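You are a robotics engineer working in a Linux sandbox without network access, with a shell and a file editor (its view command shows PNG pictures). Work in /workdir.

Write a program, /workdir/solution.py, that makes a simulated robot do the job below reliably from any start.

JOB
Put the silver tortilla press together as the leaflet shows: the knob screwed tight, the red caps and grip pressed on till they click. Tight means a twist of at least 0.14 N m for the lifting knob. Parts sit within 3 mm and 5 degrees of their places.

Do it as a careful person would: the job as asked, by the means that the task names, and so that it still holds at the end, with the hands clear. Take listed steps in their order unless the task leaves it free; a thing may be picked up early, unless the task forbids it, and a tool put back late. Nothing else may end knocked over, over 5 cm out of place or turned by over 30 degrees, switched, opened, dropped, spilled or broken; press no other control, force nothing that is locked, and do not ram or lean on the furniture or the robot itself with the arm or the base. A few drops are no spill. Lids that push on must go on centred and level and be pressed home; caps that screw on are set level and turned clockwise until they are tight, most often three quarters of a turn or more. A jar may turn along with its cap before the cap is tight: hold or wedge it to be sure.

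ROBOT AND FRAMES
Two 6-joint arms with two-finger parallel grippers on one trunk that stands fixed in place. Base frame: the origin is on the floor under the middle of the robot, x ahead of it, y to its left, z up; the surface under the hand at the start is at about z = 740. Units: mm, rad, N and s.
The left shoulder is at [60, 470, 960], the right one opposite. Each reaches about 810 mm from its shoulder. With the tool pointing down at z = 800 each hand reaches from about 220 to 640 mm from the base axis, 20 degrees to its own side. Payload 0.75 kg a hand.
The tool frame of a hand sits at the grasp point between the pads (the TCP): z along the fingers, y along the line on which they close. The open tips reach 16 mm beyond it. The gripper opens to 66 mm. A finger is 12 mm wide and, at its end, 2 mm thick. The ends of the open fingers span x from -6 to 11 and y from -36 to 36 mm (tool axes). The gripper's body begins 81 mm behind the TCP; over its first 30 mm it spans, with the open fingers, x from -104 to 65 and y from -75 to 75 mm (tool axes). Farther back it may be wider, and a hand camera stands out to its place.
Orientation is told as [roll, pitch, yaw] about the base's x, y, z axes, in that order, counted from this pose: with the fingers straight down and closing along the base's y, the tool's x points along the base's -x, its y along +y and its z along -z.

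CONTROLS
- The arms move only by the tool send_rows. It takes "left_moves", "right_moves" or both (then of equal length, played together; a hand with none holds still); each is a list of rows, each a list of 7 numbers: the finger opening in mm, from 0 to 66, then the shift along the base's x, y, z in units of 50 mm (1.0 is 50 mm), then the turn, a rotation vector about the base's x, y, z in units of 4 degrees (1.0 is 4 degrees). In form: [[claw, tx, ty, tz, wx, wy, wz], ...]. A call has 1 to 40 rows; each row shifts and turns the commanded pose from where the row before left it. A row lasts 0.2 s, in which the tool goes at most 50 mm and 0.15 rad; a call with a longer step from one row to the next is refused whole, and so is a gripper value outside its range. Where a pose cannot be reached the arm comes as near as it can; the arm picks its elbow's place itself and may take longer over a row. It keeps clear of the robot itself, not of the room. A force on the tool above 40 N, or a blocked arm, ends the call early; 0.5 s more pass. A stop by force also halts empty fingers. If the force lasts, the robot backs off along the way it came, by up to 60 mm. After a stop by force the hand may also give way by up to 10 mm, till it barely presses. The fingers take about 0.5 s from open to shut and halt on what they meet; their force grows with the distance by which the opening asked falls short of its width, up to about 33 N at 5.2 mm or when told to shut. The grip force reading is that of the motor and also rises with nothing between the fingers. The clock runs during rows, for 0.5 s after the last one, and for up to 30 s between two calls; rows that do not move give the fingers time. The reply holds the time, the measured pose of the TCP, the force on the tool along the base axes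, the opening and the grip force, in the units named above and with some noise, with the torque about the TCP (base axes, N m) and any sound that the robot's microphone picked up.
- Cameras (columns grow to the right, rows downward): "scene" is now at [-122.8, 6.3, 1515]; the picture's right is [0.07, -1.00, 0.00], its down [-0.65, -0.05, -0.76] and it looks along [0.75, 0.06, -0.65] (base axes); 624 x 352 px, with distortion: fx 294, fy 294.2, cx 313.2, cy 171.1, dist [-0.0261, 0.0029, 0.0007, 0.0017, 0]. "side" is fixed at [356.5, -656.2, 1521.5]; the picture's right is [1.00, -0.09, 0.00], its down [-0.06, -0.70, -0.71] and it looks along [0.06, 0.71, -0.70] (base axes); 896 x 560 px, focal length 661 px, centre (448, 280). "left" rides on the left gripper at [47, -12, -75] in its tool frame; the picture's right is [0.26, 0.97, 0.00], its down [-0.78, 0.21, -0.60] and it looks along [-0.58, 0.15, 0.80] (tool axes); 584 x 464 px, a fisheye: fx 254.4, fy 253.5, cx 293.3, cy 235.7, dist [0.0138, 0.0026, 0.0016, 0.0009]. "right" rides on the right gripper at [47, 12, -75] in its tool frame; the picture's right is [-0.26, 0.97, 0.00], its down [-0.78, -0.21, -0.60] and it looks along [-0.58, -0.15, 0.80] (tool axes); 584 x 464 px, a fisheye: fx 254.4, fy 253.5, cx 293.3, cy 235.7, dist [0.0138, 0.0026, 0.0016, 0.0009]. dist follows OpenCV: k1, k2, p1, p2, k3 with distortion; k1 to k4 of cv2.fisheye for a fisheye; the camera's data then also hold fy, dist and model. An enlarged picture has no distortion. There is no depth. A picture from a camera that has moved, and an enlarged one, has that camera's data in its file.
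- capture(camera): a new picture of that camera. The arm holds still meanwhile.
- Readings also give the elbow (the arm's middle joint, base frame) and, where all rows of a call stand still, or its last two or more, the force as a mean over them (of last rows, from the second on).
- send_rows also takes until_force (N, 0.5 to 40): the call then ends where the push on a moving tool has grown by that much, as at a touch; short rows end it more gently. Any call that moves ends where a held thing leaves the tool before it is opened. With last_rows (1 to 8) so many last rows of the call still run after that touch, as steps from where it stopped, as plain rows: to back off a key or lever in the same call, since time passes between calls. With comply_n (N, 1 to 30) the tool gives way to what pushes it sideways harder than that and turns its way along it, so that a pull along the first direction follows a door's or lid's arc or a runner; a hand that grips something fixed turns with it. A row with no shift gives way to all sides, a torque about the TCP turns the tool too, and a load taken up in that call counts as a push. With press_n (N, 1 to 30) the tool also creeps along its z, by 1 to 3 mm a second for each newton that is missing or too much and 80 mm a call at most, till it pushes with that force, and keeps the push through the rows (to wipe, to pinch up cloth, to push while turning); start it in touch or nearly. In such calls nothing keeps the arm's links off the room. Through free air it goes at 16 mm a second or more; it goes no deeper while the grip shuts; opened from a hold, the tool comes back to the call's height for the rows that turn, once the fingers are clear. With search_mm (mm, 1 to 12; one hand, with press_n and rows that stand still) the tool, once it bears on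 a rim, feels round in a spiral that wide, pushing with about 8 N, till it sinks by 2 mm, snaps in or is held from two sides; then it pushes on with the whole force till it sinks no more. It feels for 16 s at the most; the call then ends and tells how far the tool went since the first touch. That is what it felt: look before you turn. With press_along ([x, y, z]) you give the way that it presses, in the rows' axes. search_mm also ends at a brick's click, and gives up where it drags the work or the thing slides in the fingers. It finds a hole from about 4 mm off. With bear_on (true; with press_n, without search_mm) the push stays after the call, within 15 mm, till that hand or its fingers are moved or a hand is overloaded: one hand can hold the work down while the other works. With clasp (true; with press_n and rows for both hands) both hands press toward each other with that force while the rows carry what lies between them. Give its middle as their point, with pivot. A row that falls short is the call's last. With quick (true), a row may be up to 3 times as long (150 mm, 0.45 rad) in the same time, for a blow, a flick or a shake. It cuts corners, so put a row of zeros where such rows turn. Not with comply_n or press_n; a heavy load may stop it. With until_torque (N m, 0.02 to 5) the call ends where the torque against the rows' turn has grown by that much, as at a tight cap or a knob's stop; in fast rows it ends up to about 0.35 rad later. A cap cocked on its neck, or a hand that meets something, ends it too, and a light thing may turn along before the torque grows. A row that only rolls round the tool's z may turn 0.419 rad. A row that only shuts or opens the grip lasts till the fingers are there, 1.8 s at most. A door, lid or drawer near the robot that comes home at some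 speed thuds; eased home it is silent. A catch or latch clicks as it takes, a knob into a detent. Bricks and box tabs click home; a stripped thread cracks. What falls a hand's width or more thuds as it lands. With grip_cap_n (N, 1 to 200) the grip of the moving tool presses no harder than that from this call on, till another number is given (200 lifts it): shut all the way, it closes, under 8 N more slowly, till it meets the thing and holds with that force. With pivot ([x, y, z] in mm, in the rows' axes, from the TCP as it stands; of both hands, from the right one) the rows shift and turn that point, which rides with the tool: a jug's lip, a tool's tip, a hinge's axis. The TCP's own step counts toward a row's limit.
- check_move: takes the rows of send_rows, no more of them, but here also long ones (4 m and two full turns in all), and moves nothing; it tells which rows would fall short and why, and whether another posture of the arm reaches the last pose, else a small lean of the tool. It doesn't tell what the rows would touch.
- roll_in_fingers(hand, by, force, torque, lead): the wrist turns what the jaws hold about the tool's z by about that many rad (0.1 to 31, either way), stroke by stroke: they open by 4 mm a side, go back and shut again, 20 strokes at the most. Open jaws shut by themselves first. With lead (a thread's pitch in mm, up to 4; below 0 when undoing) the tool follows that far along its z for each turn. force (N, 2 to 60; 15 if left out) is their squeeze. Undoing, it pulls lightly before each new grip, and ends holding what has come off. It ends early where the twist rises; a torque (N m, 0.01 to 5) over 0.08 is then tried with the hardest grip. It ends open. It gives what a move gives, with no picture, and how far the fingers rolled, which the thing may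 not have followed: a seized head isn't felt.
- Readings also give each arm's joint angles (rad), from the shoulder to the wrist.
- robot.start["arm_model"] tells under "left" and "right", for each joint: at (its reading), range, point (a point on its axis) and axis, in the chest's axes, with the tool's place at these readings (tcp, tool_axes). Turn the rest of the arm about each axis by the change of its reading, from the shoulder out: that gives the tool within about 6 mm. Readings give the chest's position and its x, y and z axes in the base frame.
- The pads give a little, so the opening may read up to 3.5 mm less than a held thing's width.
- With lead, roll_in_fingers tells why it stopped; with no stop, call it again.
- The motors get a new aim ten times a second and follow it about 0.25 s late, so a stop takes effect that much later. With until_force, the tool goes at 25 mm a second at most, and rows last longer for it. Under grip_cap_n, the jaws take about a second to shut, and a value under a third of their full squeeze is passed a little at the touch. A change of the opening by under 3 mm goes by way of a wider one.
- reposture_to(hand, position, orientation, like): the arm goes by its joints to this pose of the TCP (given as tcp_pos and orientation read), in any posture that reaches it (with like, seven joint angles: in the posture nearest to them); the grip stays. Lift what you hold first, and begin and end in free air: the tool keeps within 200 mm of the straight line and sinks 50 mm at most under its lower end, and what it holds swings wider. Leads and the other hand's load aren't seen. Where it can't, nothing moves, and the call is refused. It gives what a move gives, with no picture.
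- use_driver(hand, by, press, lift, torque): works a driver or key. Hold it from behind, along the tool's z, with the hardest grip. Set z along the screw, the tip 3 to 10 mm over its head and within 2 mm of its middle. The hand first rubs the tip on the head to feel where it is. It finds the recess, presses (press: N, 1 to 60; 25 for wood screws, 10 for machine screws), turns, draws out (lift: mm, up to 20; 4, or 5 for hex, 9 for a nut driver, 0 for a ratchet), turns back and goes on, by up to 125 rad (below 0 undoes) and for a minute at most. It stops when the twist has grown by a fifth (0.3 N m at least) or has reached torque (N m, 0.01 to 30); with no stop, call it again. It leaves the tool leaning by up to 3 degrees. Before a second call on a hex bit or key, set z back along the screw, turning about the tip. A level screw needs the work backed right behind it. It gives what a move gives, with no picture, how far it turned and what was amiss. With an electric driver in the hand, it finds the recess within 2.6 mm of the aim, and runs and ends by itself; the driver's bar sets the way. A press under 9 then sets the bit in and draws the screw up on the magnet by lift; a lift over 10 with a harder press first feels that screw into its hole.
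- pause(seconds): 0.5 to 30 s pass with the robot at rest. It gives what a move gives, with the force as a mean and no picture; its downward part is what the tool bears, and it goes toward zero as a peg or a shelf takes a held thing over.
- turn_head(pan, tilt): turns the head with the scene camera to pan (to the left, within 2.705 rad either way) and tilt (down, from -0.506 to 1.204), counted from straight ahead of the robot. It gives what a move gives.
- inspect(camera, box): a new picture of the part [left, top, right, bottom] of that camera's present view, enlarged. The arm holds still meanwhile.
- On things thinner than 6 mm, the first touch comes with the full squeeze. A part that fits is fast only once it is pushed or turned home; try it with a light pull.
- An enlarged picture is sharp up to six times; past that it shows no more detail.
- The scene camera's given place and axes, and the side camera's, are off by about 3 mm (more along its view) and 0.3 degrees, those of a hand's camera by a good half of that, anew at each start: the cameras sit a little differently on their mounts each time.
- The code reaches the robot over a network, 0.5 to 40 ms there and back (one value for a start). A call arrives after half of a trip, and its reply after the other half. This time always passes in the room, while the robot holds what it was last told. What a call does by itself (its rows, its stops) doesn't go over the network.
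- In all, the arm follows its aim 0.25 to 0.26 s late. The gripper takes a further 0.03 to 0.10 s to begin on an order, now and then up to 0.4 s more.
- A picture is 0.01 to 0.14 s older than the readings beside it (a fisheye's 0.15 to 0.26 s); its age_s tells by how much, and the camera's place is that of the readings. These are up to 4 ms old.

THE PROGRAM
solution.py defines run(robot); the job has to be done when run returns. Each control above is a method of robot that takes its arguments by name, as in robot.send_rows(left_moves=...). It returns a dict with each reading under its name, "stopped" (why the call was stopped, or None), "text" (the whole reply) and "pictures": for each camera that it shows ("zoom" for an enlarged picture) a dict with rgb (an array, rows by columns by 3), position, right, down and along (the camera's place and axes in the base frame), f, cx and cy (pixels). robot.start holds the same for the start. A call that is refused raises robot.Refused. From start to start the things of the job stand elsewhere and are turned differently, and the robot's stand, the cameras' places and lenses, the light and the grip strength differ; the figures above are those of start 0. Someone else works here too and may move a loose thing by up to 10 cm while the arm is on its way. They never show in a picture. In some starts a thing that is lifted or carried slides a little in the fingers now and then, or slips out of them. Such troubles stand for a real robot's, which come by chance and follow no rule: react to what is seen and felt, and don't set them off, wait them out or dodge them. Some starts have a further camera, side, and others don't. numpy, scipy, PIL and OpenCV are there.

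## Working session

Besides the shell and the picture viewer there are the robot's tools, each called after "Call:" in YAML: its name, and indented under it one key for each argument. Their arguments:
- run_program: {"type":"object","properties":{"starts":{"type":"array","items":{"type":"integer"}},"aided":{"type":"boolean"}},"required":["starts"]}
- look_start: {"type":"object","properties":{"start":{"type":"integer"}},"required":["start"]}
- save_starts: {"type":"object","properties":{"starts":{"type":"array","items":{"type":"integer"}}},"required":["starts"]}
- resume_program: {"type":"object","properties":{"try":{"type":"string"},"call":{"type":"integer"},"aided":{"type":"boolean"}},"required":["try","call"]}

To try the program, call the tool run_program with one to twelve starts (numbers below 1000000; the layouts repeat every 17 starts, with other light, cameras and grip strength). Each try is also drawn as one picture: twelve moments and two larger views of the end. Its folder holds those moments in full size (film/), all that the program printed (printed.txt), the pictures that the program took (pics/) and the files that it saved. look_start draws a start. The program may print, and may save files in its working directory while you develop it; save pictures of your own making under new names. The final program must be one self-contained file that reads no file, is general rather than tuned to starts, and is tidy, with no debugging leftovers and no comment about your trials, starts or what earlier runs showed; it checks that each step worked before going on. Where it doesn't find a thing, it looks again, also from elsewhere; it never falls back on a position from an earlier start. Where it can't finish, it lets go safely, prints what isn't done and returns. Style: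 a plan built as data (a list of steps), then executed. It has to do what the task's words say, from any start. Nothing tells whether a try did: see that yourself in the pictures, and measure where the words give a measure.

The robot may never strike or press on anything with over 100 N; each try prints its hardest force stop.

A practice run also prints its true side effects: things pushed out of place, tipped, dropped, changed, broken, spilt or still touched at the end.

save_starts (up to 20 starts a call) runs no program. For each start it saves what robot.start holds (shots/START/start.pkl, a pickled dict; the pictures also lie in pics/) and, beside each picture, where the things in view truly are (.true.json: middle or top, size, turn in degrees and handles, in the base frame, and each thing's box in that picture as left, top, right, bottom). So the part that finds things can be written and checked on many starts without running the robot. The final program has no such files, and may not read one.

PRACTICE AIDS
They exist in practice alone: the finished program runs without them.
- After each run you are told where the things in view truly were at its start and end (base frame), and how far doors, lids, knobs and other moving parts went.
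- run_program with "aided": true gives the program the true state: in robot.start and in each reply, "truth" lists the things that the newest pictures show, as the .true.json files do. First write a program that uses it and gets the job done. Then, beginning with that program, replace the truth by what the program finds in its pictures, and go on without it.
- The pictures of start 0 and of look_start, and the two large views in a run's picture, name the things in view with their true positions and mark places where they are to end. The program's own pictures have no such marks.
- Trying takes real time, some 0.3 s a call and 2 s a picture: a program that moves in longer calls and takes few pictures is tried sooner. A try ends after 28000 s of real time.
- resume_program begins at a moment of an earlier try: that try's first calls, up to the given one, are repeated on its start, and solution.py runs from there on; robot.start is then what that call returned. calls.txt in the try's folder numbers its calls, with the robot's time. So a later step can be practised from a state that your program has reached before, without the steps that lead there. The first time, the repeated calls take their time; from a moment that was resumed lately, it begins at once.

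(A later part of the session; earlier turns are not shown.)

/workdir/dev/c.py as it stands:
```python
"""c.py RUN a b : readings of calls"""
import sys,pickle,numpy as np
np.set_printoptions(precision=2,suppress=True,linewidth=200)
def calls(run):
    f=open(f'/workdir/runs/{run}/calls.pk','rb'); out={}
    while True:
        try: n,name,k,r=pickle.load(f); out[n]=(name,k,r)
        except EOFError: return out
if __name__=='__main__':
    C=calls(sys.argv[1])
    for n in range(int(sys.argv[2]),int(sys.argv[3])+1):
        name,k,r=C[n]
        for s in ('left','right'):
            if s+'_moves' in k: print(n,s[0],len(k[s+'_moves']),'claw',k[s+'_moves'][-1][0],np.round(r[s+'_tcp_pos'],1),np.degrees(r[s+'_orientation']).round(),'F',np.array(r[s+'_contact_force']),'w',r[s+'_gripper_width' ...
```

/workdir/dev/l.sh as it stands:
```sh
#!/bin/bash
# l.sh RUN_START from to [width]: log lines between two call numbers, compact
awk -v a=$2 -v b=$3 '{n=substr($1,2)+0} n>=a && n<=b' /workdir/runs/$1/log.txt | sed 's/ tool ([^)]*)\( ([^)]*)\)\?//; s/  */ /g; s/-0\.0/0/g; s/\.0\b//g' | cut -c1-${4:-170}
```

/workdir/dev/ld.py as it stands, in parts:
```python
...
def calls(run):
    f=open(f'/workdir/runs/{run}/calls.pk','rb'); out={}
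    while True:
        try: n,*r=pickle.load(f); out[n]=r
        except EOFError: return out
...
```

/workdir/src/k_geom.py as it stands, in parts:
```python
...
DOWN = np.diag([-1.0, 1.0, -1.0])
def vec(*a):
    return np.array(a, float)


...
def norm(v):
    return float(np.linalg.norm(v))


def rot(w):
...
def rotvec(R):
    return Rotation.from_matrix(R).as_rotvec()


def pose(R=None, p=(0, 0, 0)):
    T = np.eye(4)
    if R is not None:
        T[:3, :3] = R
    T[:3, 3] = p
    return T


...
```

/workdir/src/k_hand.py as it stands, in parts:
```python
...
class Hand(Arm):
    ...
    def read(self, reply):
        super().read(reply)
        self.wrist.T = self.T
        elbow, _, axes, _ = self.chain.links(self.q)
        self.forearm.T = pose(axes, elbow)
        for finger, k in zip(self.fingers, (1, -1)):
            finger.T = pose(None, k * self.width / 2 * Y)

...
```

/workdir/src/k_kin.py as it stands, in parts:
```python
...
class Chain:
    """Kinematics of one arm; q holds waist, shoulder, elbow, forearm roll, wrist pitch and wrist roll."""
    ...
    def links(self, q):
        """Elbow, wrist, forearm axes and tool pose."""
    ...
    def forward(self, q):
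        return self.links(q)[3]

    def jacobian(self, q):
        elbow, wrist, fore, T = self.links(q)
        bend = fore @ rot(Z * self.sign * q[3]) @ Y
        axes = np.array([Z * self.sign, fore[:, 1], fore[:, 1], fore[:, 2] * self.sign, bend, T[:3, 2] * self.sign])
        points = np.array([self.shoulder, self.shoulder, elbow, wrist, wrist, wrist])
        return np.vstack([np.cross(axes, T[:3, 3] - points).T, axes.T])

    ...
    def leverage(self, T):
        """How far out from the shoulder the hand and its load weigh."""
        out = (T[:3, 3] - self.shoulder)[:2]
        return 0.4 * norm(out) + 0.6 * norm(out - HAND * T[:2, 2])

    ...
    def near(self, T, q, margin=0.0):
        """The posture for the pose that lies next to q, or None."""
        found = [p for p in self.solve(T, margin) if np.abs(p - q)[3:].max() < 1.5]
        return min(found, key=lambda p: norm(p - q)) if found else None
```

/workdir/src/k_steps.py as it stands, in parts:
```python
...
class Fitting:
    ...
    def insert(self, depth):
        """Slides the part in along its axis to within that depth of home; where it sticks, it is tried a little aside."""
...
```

View /workdir/pics/a.png

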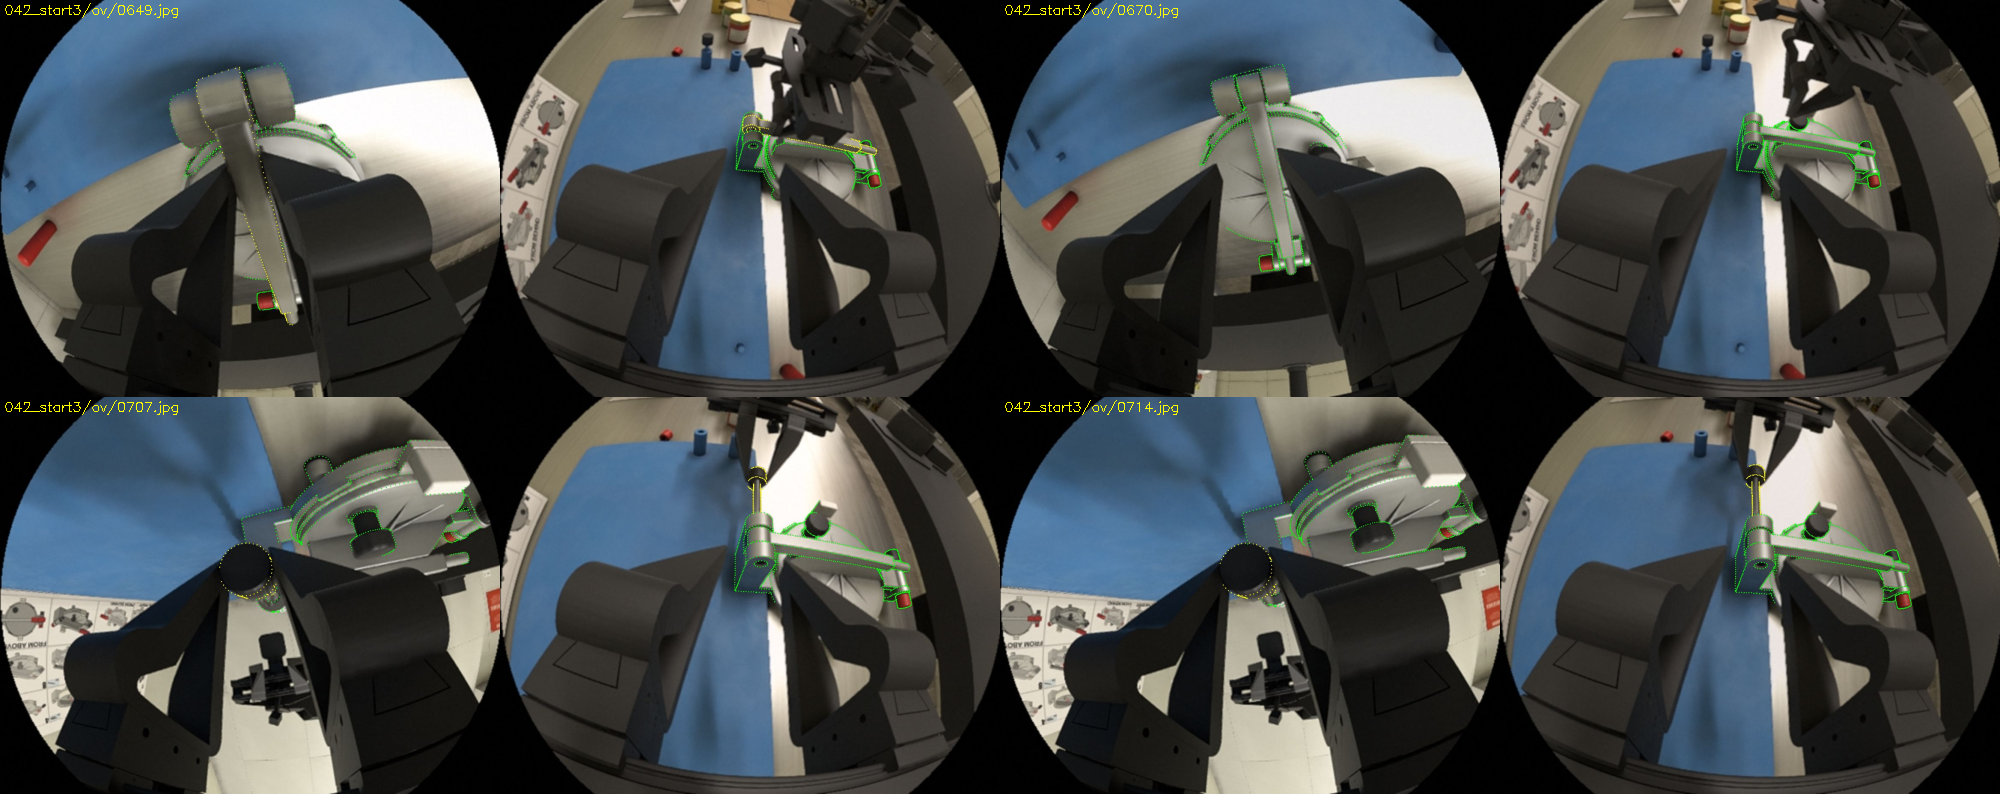

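```bash
cd /workdir; cat dev/ld.py; cat > dev/jd.py <<'P'
"""joint data: rebuilds commanded joints from calls.pk"""
import sys,pickle,numpy as np
for m in 'geom kin'.split(): exec(open(f'/workdir/src/k_{m}.py').read())
sys.path.insert(0,'/workdir/dev')
from c import calls
def joint_data(run,side):
    C=calls(run); ch=Chain(side); Tc=None; out=[]; qc=None
    for n in sorted(C):
        name,k,r=C[n]
        if side+'_tcp_pos' not in r: continue
        T=pose(Rotation.from_euler('xyz',r[side+'_orientation']).as_matrix()@DOWN,r[side+'_tcp_pos']); q=np.delete(r[side+'_joint angles'],2)
        path=[]
        if name=='reposture_to' and k['hand']==side:
            Tc=pose(Rotation.from_euler('xyz',k['orientation']).as_matrix()@DOWN,k['position']); qc=ch.near(Tc,q)
        if Tc is None: continue
        for row in k.get(side+'_moves') or []:
            Tc=pose(rot(np.radians(4*np.array(row[4:])))@Tc[:3,:3],Tc[:3,3]+50*np.array(row[1:4]))
            p=ch.near(Tc,qc); qc=qc if p is None else p; path.append(qc)
        if r.get('stopped') and side+'_moves' in k: Tc=T; qc=q; path=None
        out.append(dict(n=n,name=name,t=r['clock'],q=q,T=T,qc=qc,path=path,F=np.r_[r[side+'_contact_force'],1e3*np.array(r[side+'_wrist_torque'])],w=r[side+'_gripper_width'],qT=ch.near(T,q)))
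    return out
P
python3 - <<'P'
exec(open('/workdir/dev/jd.py').read())
np.set_printoptions(precision=0,suppress=True,linewidth=200)
D=joint_data('042_start3','right'); ch=Chain('right')
K=vec(150,140,200,45,100,11)*1e3
for a,b in zip(D,D[1:]):
    if 604<=b['n']<=668 and b['name']=='send_rows':
        tau=-b['F']@ch.jacobian(b['q'])/K
        print(b['n'],len(b['path']),'dcmd',1e3*(b['qc']-a['qc']),'dq',1e3*(b['q']-a['q']),'lag',1e3*(b['qc']-b['q']),'tau/k',1e3*tau)
P
```

```text
"""helpers: load(run, call) -> job from a saved state"""
import sys,os
_argv=sys.argv; sys.argv=sys.argv[:1]
os.environ['OMP_NUM_THREADS']='1'
for m in 'geom cam solid fit kin arm parts kinds room hand find look plan haul job steps'.split():
    exec(compile(open(f'/workdir/src/k_{m}.py').read(),f'/workdir/src/k_{m}.py','exec'))
os.makedirs('/tmp/w',exist_ok=True); os.chdir('/tmp/w'); exec(open('/workdir/dev/hook.py').read()); sys.argv=_argv
def calls(run):
    f=open(f'/workdir/runs/{run}/calls.pk','rb'); out={}
    while True:
        try: n,*r=pickle.load(f); out[n]=r
        except EOFError: return out
def load(run,call): return load_state(None,pickle.load(open(f'/workdir/runs/{run}/st_{call}.pkl','rb'))[1])
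605 8 dcmd [ -10. -158.  386.   29. -360.   17.] dq [  -5. -211.  499.   23. -417.   10.] lag [  6. -80.  89. -18. -76.  30.] tau/k [ 3.  5. 14.  6. 23.  2.]
606 2 dcmd [-0. -0.  3.  3. -4.  7.] dq [ 0. -2.  6.  9. -2.  2.] lag [  6. -78.  85. -24. -78.  35.] tau/k [ 2.  5. 15.  1. 25. -2.]
607 2 dcmd [-0. -0.  4. -7. -4.  5.] dq [ 0.  0.  3. -2. -3.  2.] lag [  6. -78.  87. -29. -78.  38.] tau/k [-2. -0.  8. -3. 15.  1.]
608 2 dcmd [-0. -0.  0. -2. -1.  4.] dq [ 0.  0.  2. -5.  0.  5.] lag [  6. -78.  85. -26. -79.  37.] tau/k [ 3.  1. 11.  4. 21.  2.]
609 2 dcmd [-0.  0.  0.  4. -0.  0.] dq [ 0. -2.  0.  0. -2.  0.] lag [  6. -76.  86. -22. -77.  37.] tau/k [ 1. -3.  7.  2. 16. -1.]
613 4 dcmd [  6.  58. -18.   3.  10. -12.] dq [ 3. 11.  0.  3.  4.  0.] lag [  9. -29.  68. -22. -71.  25.] tau/k [ 1. -4. -5.  2. -8. -0.]
614 2 dcmd [-7. 12. -0. -0.  1. -8.] dq [ -1.  17.   0.   0.   1. -10.] lag [  4. -34.  68. -22. -71.  26.] tau/k [ -1. -14. -16.   1. -20.  -1.]
615 2 dcmd [ -0.  -0. -15.  -0.   5.   0.] dq [-2.  0. -5. -2.  2.  0.] lag [  6. -34.  57. -20. -68.  26.] tau/k [ -2. -15. -15.   1. -17.   3.]
616 2 dcmd [ 4.  0. 10.  2.  0.  0.] dq [0. 0. 0. 0. 0. 0.] lag [ 10. -34.  68. -18. -68.  26.] tau/k [2. 2. 3. 4. 4. 3.]
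617 2 dcmd [ 1.  0. -0.  2.  0.  0.] dq [2. 0. 0. 2. 0. 0.] lag [  9. -34.  68. -18. -68.  26.] tau/k [ 2. -2. -2.  3. -4.  1.]
618 4 dcmd [ -5.   6.  18.   0. -28.  -1.] dq [ -2.   7.   0.   4. -14.  -4.] lag [  6. -35.  86. -22. -81.  29.] tau/k [-1.  7.  4. -0.  1. -2.]
619 6 dcmd [-13. -65.  67.  -1. -38. -15.] dq [ -7. -33.  76.   5. -54. -26.] lag [  0. -67.  77. -28. -66.  41.] tau/k [-7. -0. 12. -7. 22. 12.]
620 5 dcmd [ 17.  73. -65. -28.  48.  23.] dq [  9.  35. -54. -23.  47.  19.] lag [  8. -29.  66. -32. -65.  44.] tau/k [ -6.  -4.  -9.  -5. -14.   6.]
624 5 dcmd [  31.   99. -171.  -67.  144.   40.] dq [  24.  104. -179.  -71.  150.   49.] lag [ 15. -35.  77. -26. -73.  35.] tau/k [  2. -18. -18.   1. -24.   0.]
628 3 dcmd [ 1.  7.  1. -5. -0. 10.] dq [ 2.  5. -2. -5.  2. 14.] lag [ 12. -35.  80. -24. -75.  31.] tau/k [  3. -14. -14.   3. -18.  -1.]
629 2 dcmd [ 2. -0. -4. -2.  4.  2.] dq [ 1.  2. -4. -2.  2.  2.] lag [ 12. -37.  80. -25. -73.  31.] tau/k [  4. -14. -16.   3. -23.   0.]
630 2 dcmd [-0. -0. -4. -0.  3.  0.] dq [ 0.  2. -5.  0.  5.  0.] lag [ 12. -39.  81. -25. -75.  31.] tau/k [  4. -17. -17.   3. -23.  -2.]
631 2 dcmd [-0. -0. -4. -0.  4.  0.] dq [ 0.  0. -2.  0.  2.  0.] lag [ 12. -39.  79. -25. -74.  31.] tau/k [  4. -14. -16.   3. -23.  -2.]
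632 2 dcmd [-0. -0. -0. -0.  0.  0.] dq [ 0.  0. -1.  0.  1.  0.] lag [ 12. -39.  80. -25. -74.  31.] tau/k [  2. -17. -16.   0. -21.  -3.]
633 5 dcmd [  0.   7.  22.  -1. -29.   1.] dq [  0.   3.  17.  -3. -28.   5.] lag [ 12. -35.  85. -23. -75.  27.] tau/k [-1. 16.  9. -3.  6.  2.]
637 2 dcmd [  5. -62.  21. -10.  -7.  -0.] dq [  4. -12.  10. -11.  -3.   0.] lag [ 13. -85.  94. -22. -79.  27.] tau/k [ 3.  5. 14.  5. 26. -3.]
641 2 dcmd [  3.  -0. -22.  -9.  -0.   6.] dq [ 0. -5.  0. -9. -2.  2.] lag [ 14. -78.  71. -22. -77.  31.] tau/k [ 10. -19. -11.   9. -10.  -7.]
642 2 dcmd [ 2.  0.  9.  5. 10.  0.] dq [ 0. -5.  5.  0. -3.  0.] lag [ 16. -73.  74. -17. -65.  31.] tau/k [ 3. -2. 11.  6. 25. -3.]
643 2 dcmd [ 2. 46.  0.  2. 12.  0.] dq [ 3.  9. -1.  9. 15. -4.] lag [ 14. -36.  76. -24. -68.  35.] tau/k [  3. -10. -11.   5. -16.  -3.]
644 2 dcmd [-6. -0. -6. -8. -4.  3.] dq [  0.  12. -25.  -9.  13.   0.] lag [  8. -48.  95. -23. -85.  38.] tau/k [ -0.  -9.  -9.  -1. -14.  -3.]
645 2 dcmd [ -1. -45.  -7.   5.   4.   3.] dq [ -5.   2. -26.   0.  15.  11.] lag [ 12. -95. 114. -18. -96.  30.] tau/k [  8. -24. -16.   8. -17.  -6.]
646 7 dcmd [  8.   7.  14.   2. -21.  -7.] dq [  0.  -9.  21.  -1. -22.   2.] lag [ 20. -79. 106. -15. -95.  21.] tau/k [10.  9.  9. 13. 12. -9.]
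650 4 dcmd [ -2. -14.   0.   9.   6. -12.] dq [ 2. -5.  9.  3. -2. -7.] lag [ 16. -88.  98.  -9. -85.  17.] tau/k [ 13.  -0.  10.  17.  21. -12.]
654 3 dcmd [-6.  0.  1.  4. -2. -2.] dq [ -2. -11.  23.   5. -17.  -4.] lag [ 12. -74.  75. -10. -68.  21.] tau/k [ 7. -3.  7. 11. 17. -6.]
655 2 dcmd [-0. 45. -1.  7.  1. -6.] dq [-2.  0.  0.  9.  2. -7.] lag [ 14. -29.  74. -12. -69.  21.] tau/k [ 10.   7.   1.  14.  -4. -13.]
656 2 dcmd [5. 8. 0. 0. 0. 0.] dq [ 0. 14. -2.  7.  1. -7.] lag [ 19. -35.  76. -19. -70.  28.] tau/k [  8.  -6. -12.   9. -21.  -9.]
657 2 dcmd [ 1. -0. -7. -9.  6.  7.] dq [  4.   6. -12.  -7.  14.   6.] lag [ 16. -41.  81. -21. -78.  29.] tau/k [  7. -20. -19.   5. -26.  -5.]
658 2 dcmd [ -7. -46.   5.  -0.  -4.  -0.] dq [0. 0. 0. 0. 0. 0.] lag [  9. -87.  85. -21. -82.  29.] tau/k [  4. -19.  -7.   3.  -1.  -5.]
659 4 dcmd [ -2.   1.  13.  -1. -21.   1.] dq [ -6.  -2.  -3.  -2. -10.   3.] lag [ 13. -84. 102. -20. -93.  27.] tau/k [10.  4.  9. 12. 17. -9.]
663 2 dcmd [  6.  -6. -18.  -4.  26.   0.] dq [ 2. -2. -7. -1. 14. -2.] lag [ 18. -87.  90. -23. -79.  29.] tau/k [  7. -14.  -2.   8.   8.  -5.]
664 6 dcmd [ -0.  45.  10.  -0. -18.   2.] dq [  0.   0.  13.  -4. -19.   4.] lag [ 17. -42.  87. -19. -78.  27.] tau/k [  6. -10. -11.   7. -15.  -5.]
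665 2 dcmd [ -6. -20. -25.  -0.  18.   1.] dq [  0.   2. -16.   2.  17.  -4.] lag [ 12. -64.  78. -21. -77.  32.] tau/k [  8. -25. -17.   7. -18.  -4.]
666 1 dcmd [0. 0. 0. 0. 0. 0.] dq [  0.   0. -11.   2.   2.  -3.] lag [ 12. -64.  89. -23. -79.  35.] tau/k [  4.  -5.  -6.   4. -10.  -2.]
667 4 dcmd [   0.  -45. -130.    7.  148.  -13.] dq [   0.   -7. -171.    5.  169.   -9.] lag [  12. -102.  130.  -22.  -99.   31.] tau/k [  3. -13.  -7.   3.  -6.  -0.]
```

```bash
cd /workdir; python3 - <<'P'
exec(open('/workdir/dev/jd.py').read())
np.set_printoptions(precision=0,suppress=True,linewidth=200)
for run,side in (('042_start3','right'),('042_start3','left'),('042_start7','left'),('042_start5','left')):
  D=joint_data(run,side); ch=Chain(side); print(run,side); last=-99
  for a,b in zip(D,D[1:]):
    if b['path'] is None: print(b['n'],'STOP')
    if b['name']=='send_rows' and b['path'] and b['q'][1]<0.2 and len(b['path'])>5 and b['n']>last+40:
        Tc=ch.forward(b['qc']); last=b['n']
        print(b['n'],'lag',1e3*(b['qc']-b['q']),'cart',Tc[:3,3]-b['T'][:3,3],1e3*rotvec(Tc[:3,:3]@b['T'][:3,:3].T),'q-qT',1e3*(b['q']-b['qT']))
P
```

```text
042_start3 right
5 lag [ 10. -18.   5.   1.  -9.   7.] cart [-1.  2.  2.] [  3. -20.   2.] q-qT [-1.  2. -1.  0.  0. -0.]
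55 lag [-23. -17.  12.   1.  -8. -24.] cart [-2. -5.  0.] [ -0. -11.   1.] q-qT [ 0.  2. -2. -1.  2.  1.]
131 lag [-13. -28. -10.   7.   6.  -8.] cart [-1. -2.  9.] [  9. -30.  -5.] q-qT [ 1.  1. -1. -1.  2. -0.]
190 lag [-15. -25.  14.  -1.  -1. -18.] cart [-4. -4.  1.] [  0. -12.   4.] q-qT [-1.  1. -2.  1.  1. -2.]
359 lag [ -3. -23. -14.  -2.  10.   7.] cart [-1. -1.  9.] [  1. -25.  -8.] q-qT [ 0.  2. -1.  1.  0. -2.]
534 STOP
552 lag [ -9.  -3.  43.  -7. -29.   9.] cart [ -3.  -4. -12.] [-10.  12. -17.] q-qT [ 1.  1. -1. -2.  1.  1.]
799 lag [  0. -17.  39. -19.  -9.  22.] cart [-6. -5. -9.] [-19.  13. -22.] q-qT [-0.  3. -2. -0.  0.  1.]
042_start3 left
6 lag [ -7. -14.   5.   1.  -5. -10.] cart [-1.  1.  2.] [ -2. -15.  -4.] q-qT [ 1.  0. -2. -1.  1.  0.]
151 lag [ -5. -17.   0.   1.   3.   1.] cart [-2.  1.  3.] [ -2. -13.   7.] q-qT [-1.  1. -1. -0.  1. -0.]
253 lag [ -3. -19.   9.   1.   5.  -2.] cart [-4.  1.  2.] [-1. -8. -1.] q-qT [ 2. -0. -2. -1. -1. -1.]
311 lag [ -5. -17.   0.   6.   5.   8.] cart [-2. -1.  4.] [ -7. -12.  13.] q-qT [ 3.  1. -1. -1.  0.  2.]
421 lag [  3. -21.  12.  -5.  -4.   7.] cart [-3.  1.  1.] [  3. -13.   3.] q-qT [-0.  2. -2. -0.  1. -1.]
578 lag [ 10. -18.   8.  -3.  -4.  12.] cart [-2. -1.  2.] [  3. -16.   1.] q-qT [ 1.  1. -3. -2.  2.  0.]
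671 lag [  6. -23.  15.  -6.  -9.   8.] cart [-3.  0.  0.] [  6. -16.   1.] q-qT [ 2.  2. -1. -2.  0.  1.]
788 lag [  7. -23.  16.  -9.  -5.   9.] cart [-4.  1. -0.] [  9. -12.  -1.] q-qT [ 1.  1. -2. -1.  1. -1.]
042_start7 left
5 lag [ -4. -20.  -3.   1.   3.  -5.] cart [-1.  0.  5.] [ -3. -20.  -4.] q-qT [ 1.  1. -2.  0.  1. -1.]
73 lag [-8.  1.  3. 12.  3. -5.] cart [1. 0. 1.] [-12.  -5.  11.] q-qT [-1.  1. -3. -0.  3. -1.]
146 lag [ -9. -20.   7.   7.  -0.  -6.] cart [-3.  1.  2.] [ -6. -11.   1.] q-qT [ 0.  2. -1. -2.  0. -1.]
214 lag [-15. -17.   6.  14.  -7. -25.] cart [2. 3. 3.] [  0. -25.   2.] q-qT [ 1.  0. -1. -2.  1.  0.]
317 lag [-17. -21.   5.  -2.   6. -11.] cart [-3.  4.  3.] [ 2. -9.  5.] q-qT [-1.  3. -3. -1.  1. -1.]
391 lag [ -1. -25.   8.  -5. -10.  -4.] cart [2. 1. 6.] [ -2. -26.  -7.] q-qT [ 0.  1. -2. -2.  2.  1.]
492 STOP
559 lag [ 10. -32.  39. -23. -23.  -7.] cart [-5.  3. -5.] [ 21. -19. -18.] q-qT [ 0.  1. -3.  1.  1. -1.]
659 lag [ 15.  16.  16.  48. -34. -65.] cart [-2.  1. -8.] [ 16. -24.  -8.] q-qT [ 0.  1. -2. -1. -1.  1.]
723 lag [  4. -24.  33. -25. -25.  -0.] cart [-3.  4. -5.] [ 23. -17.  -7.] q-qT [-1.  2. -2.  1.  1. -3.]
855 lag [  2. -34.  41. -21. -23. -13.] cart [-6.  4. -5.] [ 21. -16. -18.] q-qT [ 1.  3. -4. -1.  3. -1.]
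042_start5 left
5 lag [ -6. -28.  16.   2. -13.  -5.] cart [-2.  1.  2.] [ -4. -26.   0.] q-qT [ 0.  1. -2. -0. -0.  0.]
137 lag [  6. -23. -11.  -4.   4.  16.] cart [-0. -0.  9.] [  2. -30.  10.] q-qT [ 1.  1. -2. -1.  2.  0.]
216 lag [ -6. -23.   7.   4.  -0.   5.] cart [-3.  1.  3.] [ -4. -15.   8.] q-qT [ 2.  2. -1. -1.  0. -1.]
324 lag [ -3. -15.  -4.   6.   7.  -3.] cart [-1. -0.  4.] [ -6. -10.  -1.] q-qT [-0.  3. -3. -1.  1. -1.]
462 lag [-13. -29.   7.  -2.   6.  -4.] cart [-5.  4.  4.] [  2. -14.   8.] q-qT [-0.  2. -2. -1.  2. -1.]
526 lag [ -3. -12.  -7.  -1.   7.   7.] cart [-0.  1.  5.] [  1. -13.  10.] q-qT [-1.  2. -3. -1.  0. -2.]
```

```bash
cd /workdir; cat > /tmp/j2.py <<'P'
exec(open('/workdir/dev/jd.py').read())
np.set_printoptions(precision=1,suppress=True,linewidth=200)
rows=[]
for run in ('042_start3','042_start7','042_start5','042_start13','041_start0'):
 for side in ('left','right'):
  D=joint_data(run,side); ch=Chain(side); S=[[] for _ in range(6)]
  for a,b in zip(D,D[1:]):
    if b['path'] is None: break
    if b['name']!='send_rows' or not b['path'] or b['w']<27 : continue
    P=np.array([a['qc']]+b['path']); dq=b['q']-a['q']
    last=P[-1]-P[max(0,len(P)-4)]
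    for j in range(6):
        if abs(dq[j])>0.006 and last[j]*dq[j]>0 and abs(last[j])>0.002 and (np.diff(P[:,j])*np.sign(dq[j])>-1e-3).all():
            el,wr,_,T=ch.links(b['q']); r=norm((wr-ch.shoulder)[:2]); re=norm((wr-el)[:2])
            S[j].append((1e3*(b['qc'][j]-b['q'][j]),np.sign(dq[j]),ch.leverage(T) if j==1 else 0.6*re+0.4*norm((T[:3,3]-el)[:2]),abs(dq[j])))
  out=[]
  for j in range(6):
    s=np.array(S[j]); x=(s[:,2]-s[:,2].mean())/100
    A=np.c_[np.ones(len(s)),s[:,1]] if j!=1 else np.c_[np.ones(len(s)),s[:,1],(s[:,2]-450)/100,s[:,1]*(s[:,2]-450)/100]
    c=np.linalg.lstsq(A,s[:,0],rcond=None)[0]; out.append(f'{c} sd{np.std(s[:,0]-A@c):.1f}')
  print(run[4:],side[0],len(S[1]),' | '.join(out))
P
python3 /tmp/j2.py
```

```text
start3 l 37 [5.  4.8] sd8.9 | [-21.9  17.5  -4.6   3.6] sd6.7 | [-5.3 10.6] sd10.7 | [5.2 9. ] sd4.9 | [-1.3  4.1] sd8.6 | [-1.2 -1.3] sd11.5
start3 r 51 [0.2 5.2] sd4.5 | [-26.8  19.5  -5.7   4.1] sd3.9 | [2.  6.8] sd5.9 | [1. 3.] sd4.7 | [-6.1  3.2] sd5.7 | [1.4 3.6] sd6.9
start7 l 57 [1.7 6.4] sd7.3 | [-25.5  20.2  -7.4   3.5] sd3.9 | [0.2 7.7] sd4.6 | [-0.2  5.7] sd7.8 | [-3.8  3.2] sd4.8 | [2.4 2.6] sd11.0
start7 r 31 [3.4 2.7] sd4.2 | [-23.8  15.4   0.6   6.9] sd6.3 | [-16.7  10.2] sd20.1 | [0.6 2.7] sd4.0 | [7.  3.9] sd11.2 | [3.2 1.4] sd6.4
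start5 l 36 [3.  5.8] sd7.7 | [-23.   21.5  -7.    1.8] sd4.5 | [-5.7  9.9] sd6.5 | [1.5 3.6] sd3.9 | [-0.6  3.4] sd4.5 | [1.2 2.2] sd6.9
start5 r 42 [1.7 2.8] sd3.2 | [-22.7  21.2  -4.9   3.1] sd4.4 | [-10.4   6.7] sd7.9 | [0.1 3.6] sd4.5 | [3. 3.] sd5.1 | [1.  2.9] sd5.7
start13 l 75 [0. 5.] sd7.4 | [-20.8  18.4  -5.3   3.9] sd5.0 | [-9.7  6.9] sd6.3 | [-0.3  4.2] sd7.4 | [1.6 2.6] sd5.1 | [-1.4  3.1] sd6.9
start13 r 23 [-1.9  2.6] sd1.9 | [-24.5  20.5  -4.9   4.5] sd3.9 | [-4.9  6.5] sd6.3 | [1.1 8.1] sd6.9 | [1.9 5.6] sd3.9 | [-0.5  5. ] sd9.0Traceback (most recent call last):
  File "/tmp/j2.py", line 18, in <module>
    s=np.array(S[j]); x=(s[:,2]-s[:,2].mean())/100
                         ~^^^^^
IndexError: too many indices for array: array is 1-dimensional, but 2 were indexed
```

```bash
cd /workdir; cat > dev/s.sh <<'E'
#!/bin/bash
# s.sh RUN_startS a b : very compact log on one line
dev/l.sh $1 $2 $3 ${4:-130} | grep -v -E 'look [lr]+ 3 ok' | cut -d' ' -f1,3- | sed 's/ base ([^)]*)//; s/:\([0-9.]*\)\/[0-9]*/\1/g; s/\[//; s/ -> />/' | tr '\n' ';'; echo
E
chmod +x dev/s.sh; dev/s.sh 042_start13 670 960 | cut -c1-5200
```

```text
671 ! send_rows stopped: stopped in row 15 (left hand): the torque grew by the amount asked; the commanded pose is now ;671 roll 2.50>-0.76 twist -0.18 w28.7;673 roll -0.74>-0.76 twist 0.03 w28.4;674 roll -0.72>-0.75 twist 0.22 w28.4;675 roll -0.70>-0.73 twist 0.19 w28.4;676 roll -0.68>-0.71 twist 0.19 w28.4;677 roll -0.66>-0.70 twist 0.24 w28.4;678 roll -0.64>-0.67 twist 0.15 w28.4;679 roll -0.62>-0.66 twist 0.19 w28.4;680 roll -0.60>-0.63 twist 0.22 w28.4;681 roll -0.58>-0.61 twist 0.22 w28.4;682 roll -0.56>-0.59 twist 0.23 w28.4;683 roll -0.54>-0.57 twist 0.23 w28.4;684 roll -0.52>-0.56 twist 0.29 w28.4;691 look l 15 ok base0.58 upper0.68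 lower0.70 pin0.79 knob0.85 cap0.56 (1.4 -1.2 -0.4) ;691 STEP 7 centre the upper plate;691 take left upper plate (387,96,778 y-91 t6) s15 c0.4;694 look l 32 ok base0.64 upper0.71 lower0.70 pin0.83 knob0.73 cap0.00 (0.1 0.7 1.1) ;701 pinched w11.6 off (0.8 0.4 -0.3 0 0.2 -0.2);703 error (0.9 0.8 0.9) mid (-0.4 0.8 1.3);709 push (0 0 -4)>(-0.4 0.7 2.5);711 error (0.3 0.2 1.6) mid (-0.9 0.2 1.9);712 push (0 0 -4)>(0.1 -0.4 2.8);717 look l 15 ok base0.58 upper0.70 lower0.70 pin0.85 knob0.77 cap0.00 (1 1.4 -1.1) ;717 left; misfits upper(1.2 0.6) lower(0.5 1.1) pin(0.9 0.8) knob(0.7 0.1) cap(0 0);717 STEP 8 lay the lever between the tall ears;717 take left lever (495,631,768 y179 t1) s0 c0.3;721 look l 32 ok lever0.73 (-9.2 5.2 6) ;730 pinched w13.2 off (0.2 0.3 0.2 -0.6 0.1 0);739 look lr 32 FAIL base0.43 upper0.52 lower0.52 lever0.36 pin0.78 knob0.63 cap0.43 (0;739 TROUBLE the lever is not where it should be @ lay bring come_in look look;740 put (491,277,763 y0 t1);751 look l 32 ok lever0.73 (14.3 -0.3 3.2) ;773 survey base(392,91,746 y-90 t6) lever(489,253,765 y1 t3) pin(512,-80,752 y4 t1) grip(349,344,751 y89 t90) cap(660,;773 take left lever (489,253,765 y1 t3) s0 c0.5;777 look l 32 ok lever0.81 (-3.4 -2.9 -1.2) ;783 pinched w13.2 off (0.2 -0.1 0.9 0.4 -0.1 0.2);786 put (449,375,763 y-120 t1);796 look l 32 ok lever0.80 (0.2 -1.2 -0.8) ;796 take left lever (449,375,763 y-120 t1) s0 c0.5;799 look l 32 ok lever0.78 (-7.4 -0.2 1.9) ;807 pinched w13.2 off (-0.2 0.5 -0.8 0.4 0 -0.4);815 look lr 32 ok base0.46 upper0.54 lower0.58 lever0.47 pin0.78 knob0.66 cap0.44 (0.1;815 error (2.8 7.4 51.5) mid (0.8 7.4 53.2);817 steer (4 0 35)>(4.5 -0.6 35.7);820 error (4.2 -0.8 36) mid (3 -0.9 32);824 steer (4 0 29)>(4.4 0.2 28.9);825 push (4 0 20.5)>(3.6 -0.1 19.6);826 push (-6 0 16.5)>(-2.9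 0.6 17.6);827 push (-4 0 12)>(-2.3 -1.5 12.1);830 look lr 3 FAIL base0.48 upper0.53 lower0.53 lever0.42 pin0.81 knob0.61 cap0.46 (0 ;830 look lr 15 ok base0.48 upper0.53 lower0.52 lever0.49 pin0.82 knob0.57 cap0.47 (3.2;830 error (-1.2 -4.7 14.1) mid (-1.9 -4.7 12.9);831 push (0 0 6)>(-1.4 -0.3 4.6);834 TROUBLE the lever has slid too far in the fingers @ lay set_down look look;836 put (492,273,763 y0 t1);847 look l 32 ok lever0.76 (-3.7 -2 -3.7) ;869 survey base(393,92,746 y-90 t6) lever(492,270,762 y-1 t1) pin(513,-79,752 y7 t2) grip(350,344,751 y89 t90) cap(660;869 take left lever (492,270,762 y-1 t1) s0 c0.6;873 look l 32 ok lever0.80 (-2 0.8 -2.8) ;879 pinched w13.2 off (-0.5 -0.5 0.2 0.4 -0.1 -0.3);888 look lr 32 ok base0.48 upper0.56 lower0.59 lever0.49 pin0.80 knob0.68 cap0.45 (0.1;888 error (2.9 4.1 55.8) mid (1.3 4 51.3);889 steer (4 0 35)>(3.5 0.6 36.5);892 error (3.8 0.1 36.5) mid (3.3 0 35.9);893 steer (4 0 29)>(3.9 0.1 28.6);894 push (4 0 20.5)>(4.3 -0.1 23.4);895 push (-6 0 16.5)>(-1.6 -0.2 21.1);896 push (-4 0 12)>(-0.7 -1.1 16);899 error (-0.9 -1.1 16.8) mid (-1.6 -1.2 19.9);900 push (0 0 6)>(0.3 -0.7 8.1);903 error (0.6 -1 7.2) mid (0.6 -1.1 11.9);909 push (0 0 -4)>(0.3 0 3.4);912 error (0.7 0.5 1.9) mid (-0.4 0.2 9.8);913 push (0 0 3.5)>(0.4 -0.4 4.3);916 error (0.9 -0.7 1.7) mid (-0.4 -1.1 10.4);922 push (0 0 -4)>(0.6 -0.5 4.2);925 TROUBLE the lever has slid too far in the fingers @ lay set_down look look;927 put (491,274,763 y0 t1);931 put (491,294,763 y0 t1);934 put (538,491,763 y150 t1);959 survey base(392,93,746 y-91 t6) pin(513,-79,752 y4 t2) grip(349,345,751 y89 t90) cap(660,-175,740 y5 t0) drift (1 ;959 Traceback (most recent call last):;
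```

```bash
cd /workdir; dev/s.sh 042_start5 568 590; dev/s.sh 042_start5 645 790 | cut -c1-3500;  dev/s.sh 042_start5 915 940 170
```

```text
568 steer (0 0 14.6)>(-0.7 0.2 17.6);569 push (0 0 7.6)>(0 0.3 9);570 push (0 0 1)>(0.1 0.3 5.7);572 error (-0.8 0.3 4.9) mid (-0.7 0.3 4.9);577 look r 15 ok base0.66 upper0.64 lower0.67 pin0.81 knob0.87 cap0.63 (-0.7 0.3 -0.6) ;577 left; misfits upper(0.7 0.5) lower(0.5 0.2) pin(1.4 0.6) knob(4.8 0.2) cap(1.3 0);577 STEP 6 screw the knob tight;579 roll 0.54>0.53 twist 0.02 w46.3;581 look r 15 ok base0.36 upper0.75 lower0.57 pin0.00 knob0.82 cap0.00 (1.8 2 4.1) ;582 roll -2.60>-2.59 twist 01 w46.3;584 look r 15 ok base0.67 upper0.67 lower0.53 pin0.00 knob0.75 cap0.00 (-2.9 -7.2 2.2) ;
648 roll 2.50>2.50 twist 0.02 w28.6;650 roll -2.60>-2.59 twist 03 w43.6;656 ! send_rows stopped: stopped in row 15 (right hand): the torque grew by the amount asked; the commanded pose is now;656 roll 2.50>-0.73 twist -0.26 w28.4;658 roll -0.71>-0.73 twist 05 w28.2;659 roll -0.69>-0.73 twist 0.13 w28.2;660 roll -0.67>-0.71 twist 0.24 w28.2;661 roll -0.65>-0.69 twist 0.27 w28.2;668 look r 15 ok base0.68 upper0.68 lower0.51 pin0.80 knob0.87 cap0.82 (0.8 2.7 0.3) ;668 STEP 7 centre the upper plate;668 take right upper plate (350,-33,777 y-95 t6) s30 c1.4;672 look r 32 ok base0.61 upper0.69 lower0.70 pin0.00 knob0.71 cap0.54 (5.9 -4.7 3.6) ;679 pinched w11.8 off (-1.7 0 -0.7 -0.2 -0.1 0);681 error (0 -1.7 -1.4) mid (1.2 -1.6 0.1);684 push (0 0 -4)>(1.1 -0.2 1.8);686 error (0.4 0.6 0.5) mid (-1.3 0.6 1);687 push (0 0 -4)>(-0.4 0.8 1.2);692 look r 15 ok base0.62 upper0.66 lower0.67 pin0.00 knob0.65 cap0.53 (1.1 -2.6 -0.9) ;692 left; misfits upper(3.6 2.2) lower(2.8 0.9) pin(0.7 0) knob(0.8 0.1) cap(0.6 0);692 take right upper plate (350,-36,777 y-95 t6)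 s30 c1.7;695 look r 32 ok base0.54 upper0.68 lower0.59 pin0.00 knob0.72 cap0.54 (2.9 -0.5 2.7) ;703 pinched w11.8 off (-0.7 -0.7 -0.2 -0.1 -0.2 0.1);705 error (-0.1 -1.4 0.1) mid (0.9 -1.3 0.6);711 push (0 0 -4)>(0.8 -0.4 0.9);713 error (0 -1.3 0.1) mid (1.1 -1.2 0.4);714 push (0 0 -4)>(0.1 0.9 0.8);719 look r 15 ok base0.54 upper0.70 lower0.71 pin0.00 knob0.70 cap0.55 (0.9 -1.8 -0.1) ;719 left; misfits upper(1.7 1.1) lower(0.7 0.8) pin(0.8 0.2) knob(0.5 0.1) cap(0.6 0);719 take right upper plate (351,-36,777 y-96 t6) s30 c1.8;722 look r 32 ok base0.68 upper0.68 lower0.69 pin0.00 knob0.71 cap0.57 (2.2 1.3 3.8) ;728 pinched w11.8 off (-0.3 -0.5 -0.3 -0.2 0.1 0.2);730 error (0.6 0 -0.3) mid (-2.3 0.1 0.2);736 push (0 0 -4)>(0.5 -0.1 1.5);738 error (0 -0.5 -0.1) mid (0.3 -0.5 0);739 push (0 0 -4)>(0.1 -0.2 0.1);744 look r 15 ok base0.60 upper0.64 lower0.43 pin0.00 knob0.65 cap0.58 (-1.9 0.5 3.7) ;744 left; misfits upper(4.8 0.7) lower(0.9 1.9) pin(0.7 0.2) knob(0.3 0) cap(0.2 0);744 TROUBLE the upper plate does not lie true @ centre;763 survey base(368,-42,746 y-92 t6) lever(495,472,770 y-180 t1) pin(508,-83,756 y92 t84) grip(406,180,751 y177 t88) ca;763 take right upper plate (359,-41,779 y-92 t6) s30 c1.2;768 look r 32 ok base0.53 upper0.69 lower0.71 pin0.00 knob0.71 cap0.37 (10.1 2.3 1.7) ;775 pinched w11.8 off (-0.3 -1 1.4 -0.2 -0.3 0.2);777 error (0.3 0 0.5) mid (0.2 0 0.4);782 push (0 0 -4)>(0 0.5 2.4);784 error (-0.1 0.8 0.2) mid (-0.1 0.9 1.3);785 push (0 0 -4)>(0.2 0.5 1);790 look r 15 ok base0.49 upper0.67 lower0.78 pin0.00 knob0.66 cap0.59 (0.2 -0.9 0.8) ;790 left; misfits upper(1.7 0.6) lower(1.8 0.9) pin(0.6 0.2) knob(0.3 0) cap(0.4 0);790 take right upper plate (357,-40,778 y-94 t6) s30 c1.5;
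919 look r 15 ok base0.60 upper0.66 lower0.70 pin0.00 knob0.66 cap0.53 (0.6 0.8 -0.1) ;919 left; misfits upper(0.3 0.3) lower(1 0.1) pin(0.6 0.2) knob(0.3 0.1) cap(0.5 0);919 STEP 8 lay the lever between the tall ears;922 look r 32 FAIL pin0.07 (0 0 0) ;922 TROUBLE the pin is not where it should be @ lay bring fetch clear park picks glance look;930 survey base(365,-40,746 y-92 t6) lever(493,473,770 y-180 t1) pin(504,-81,756 y91 t84) grip(404,181,750 y177 t88) cap(493,-301,740 y5 t0) drift (0.6 1.8 0);934 look r 32 FAIL pin0.13 (0 0 0) ;934 TROUBLE the pin is not where it should be @ lay bring fetch clear park picks glance look;
```

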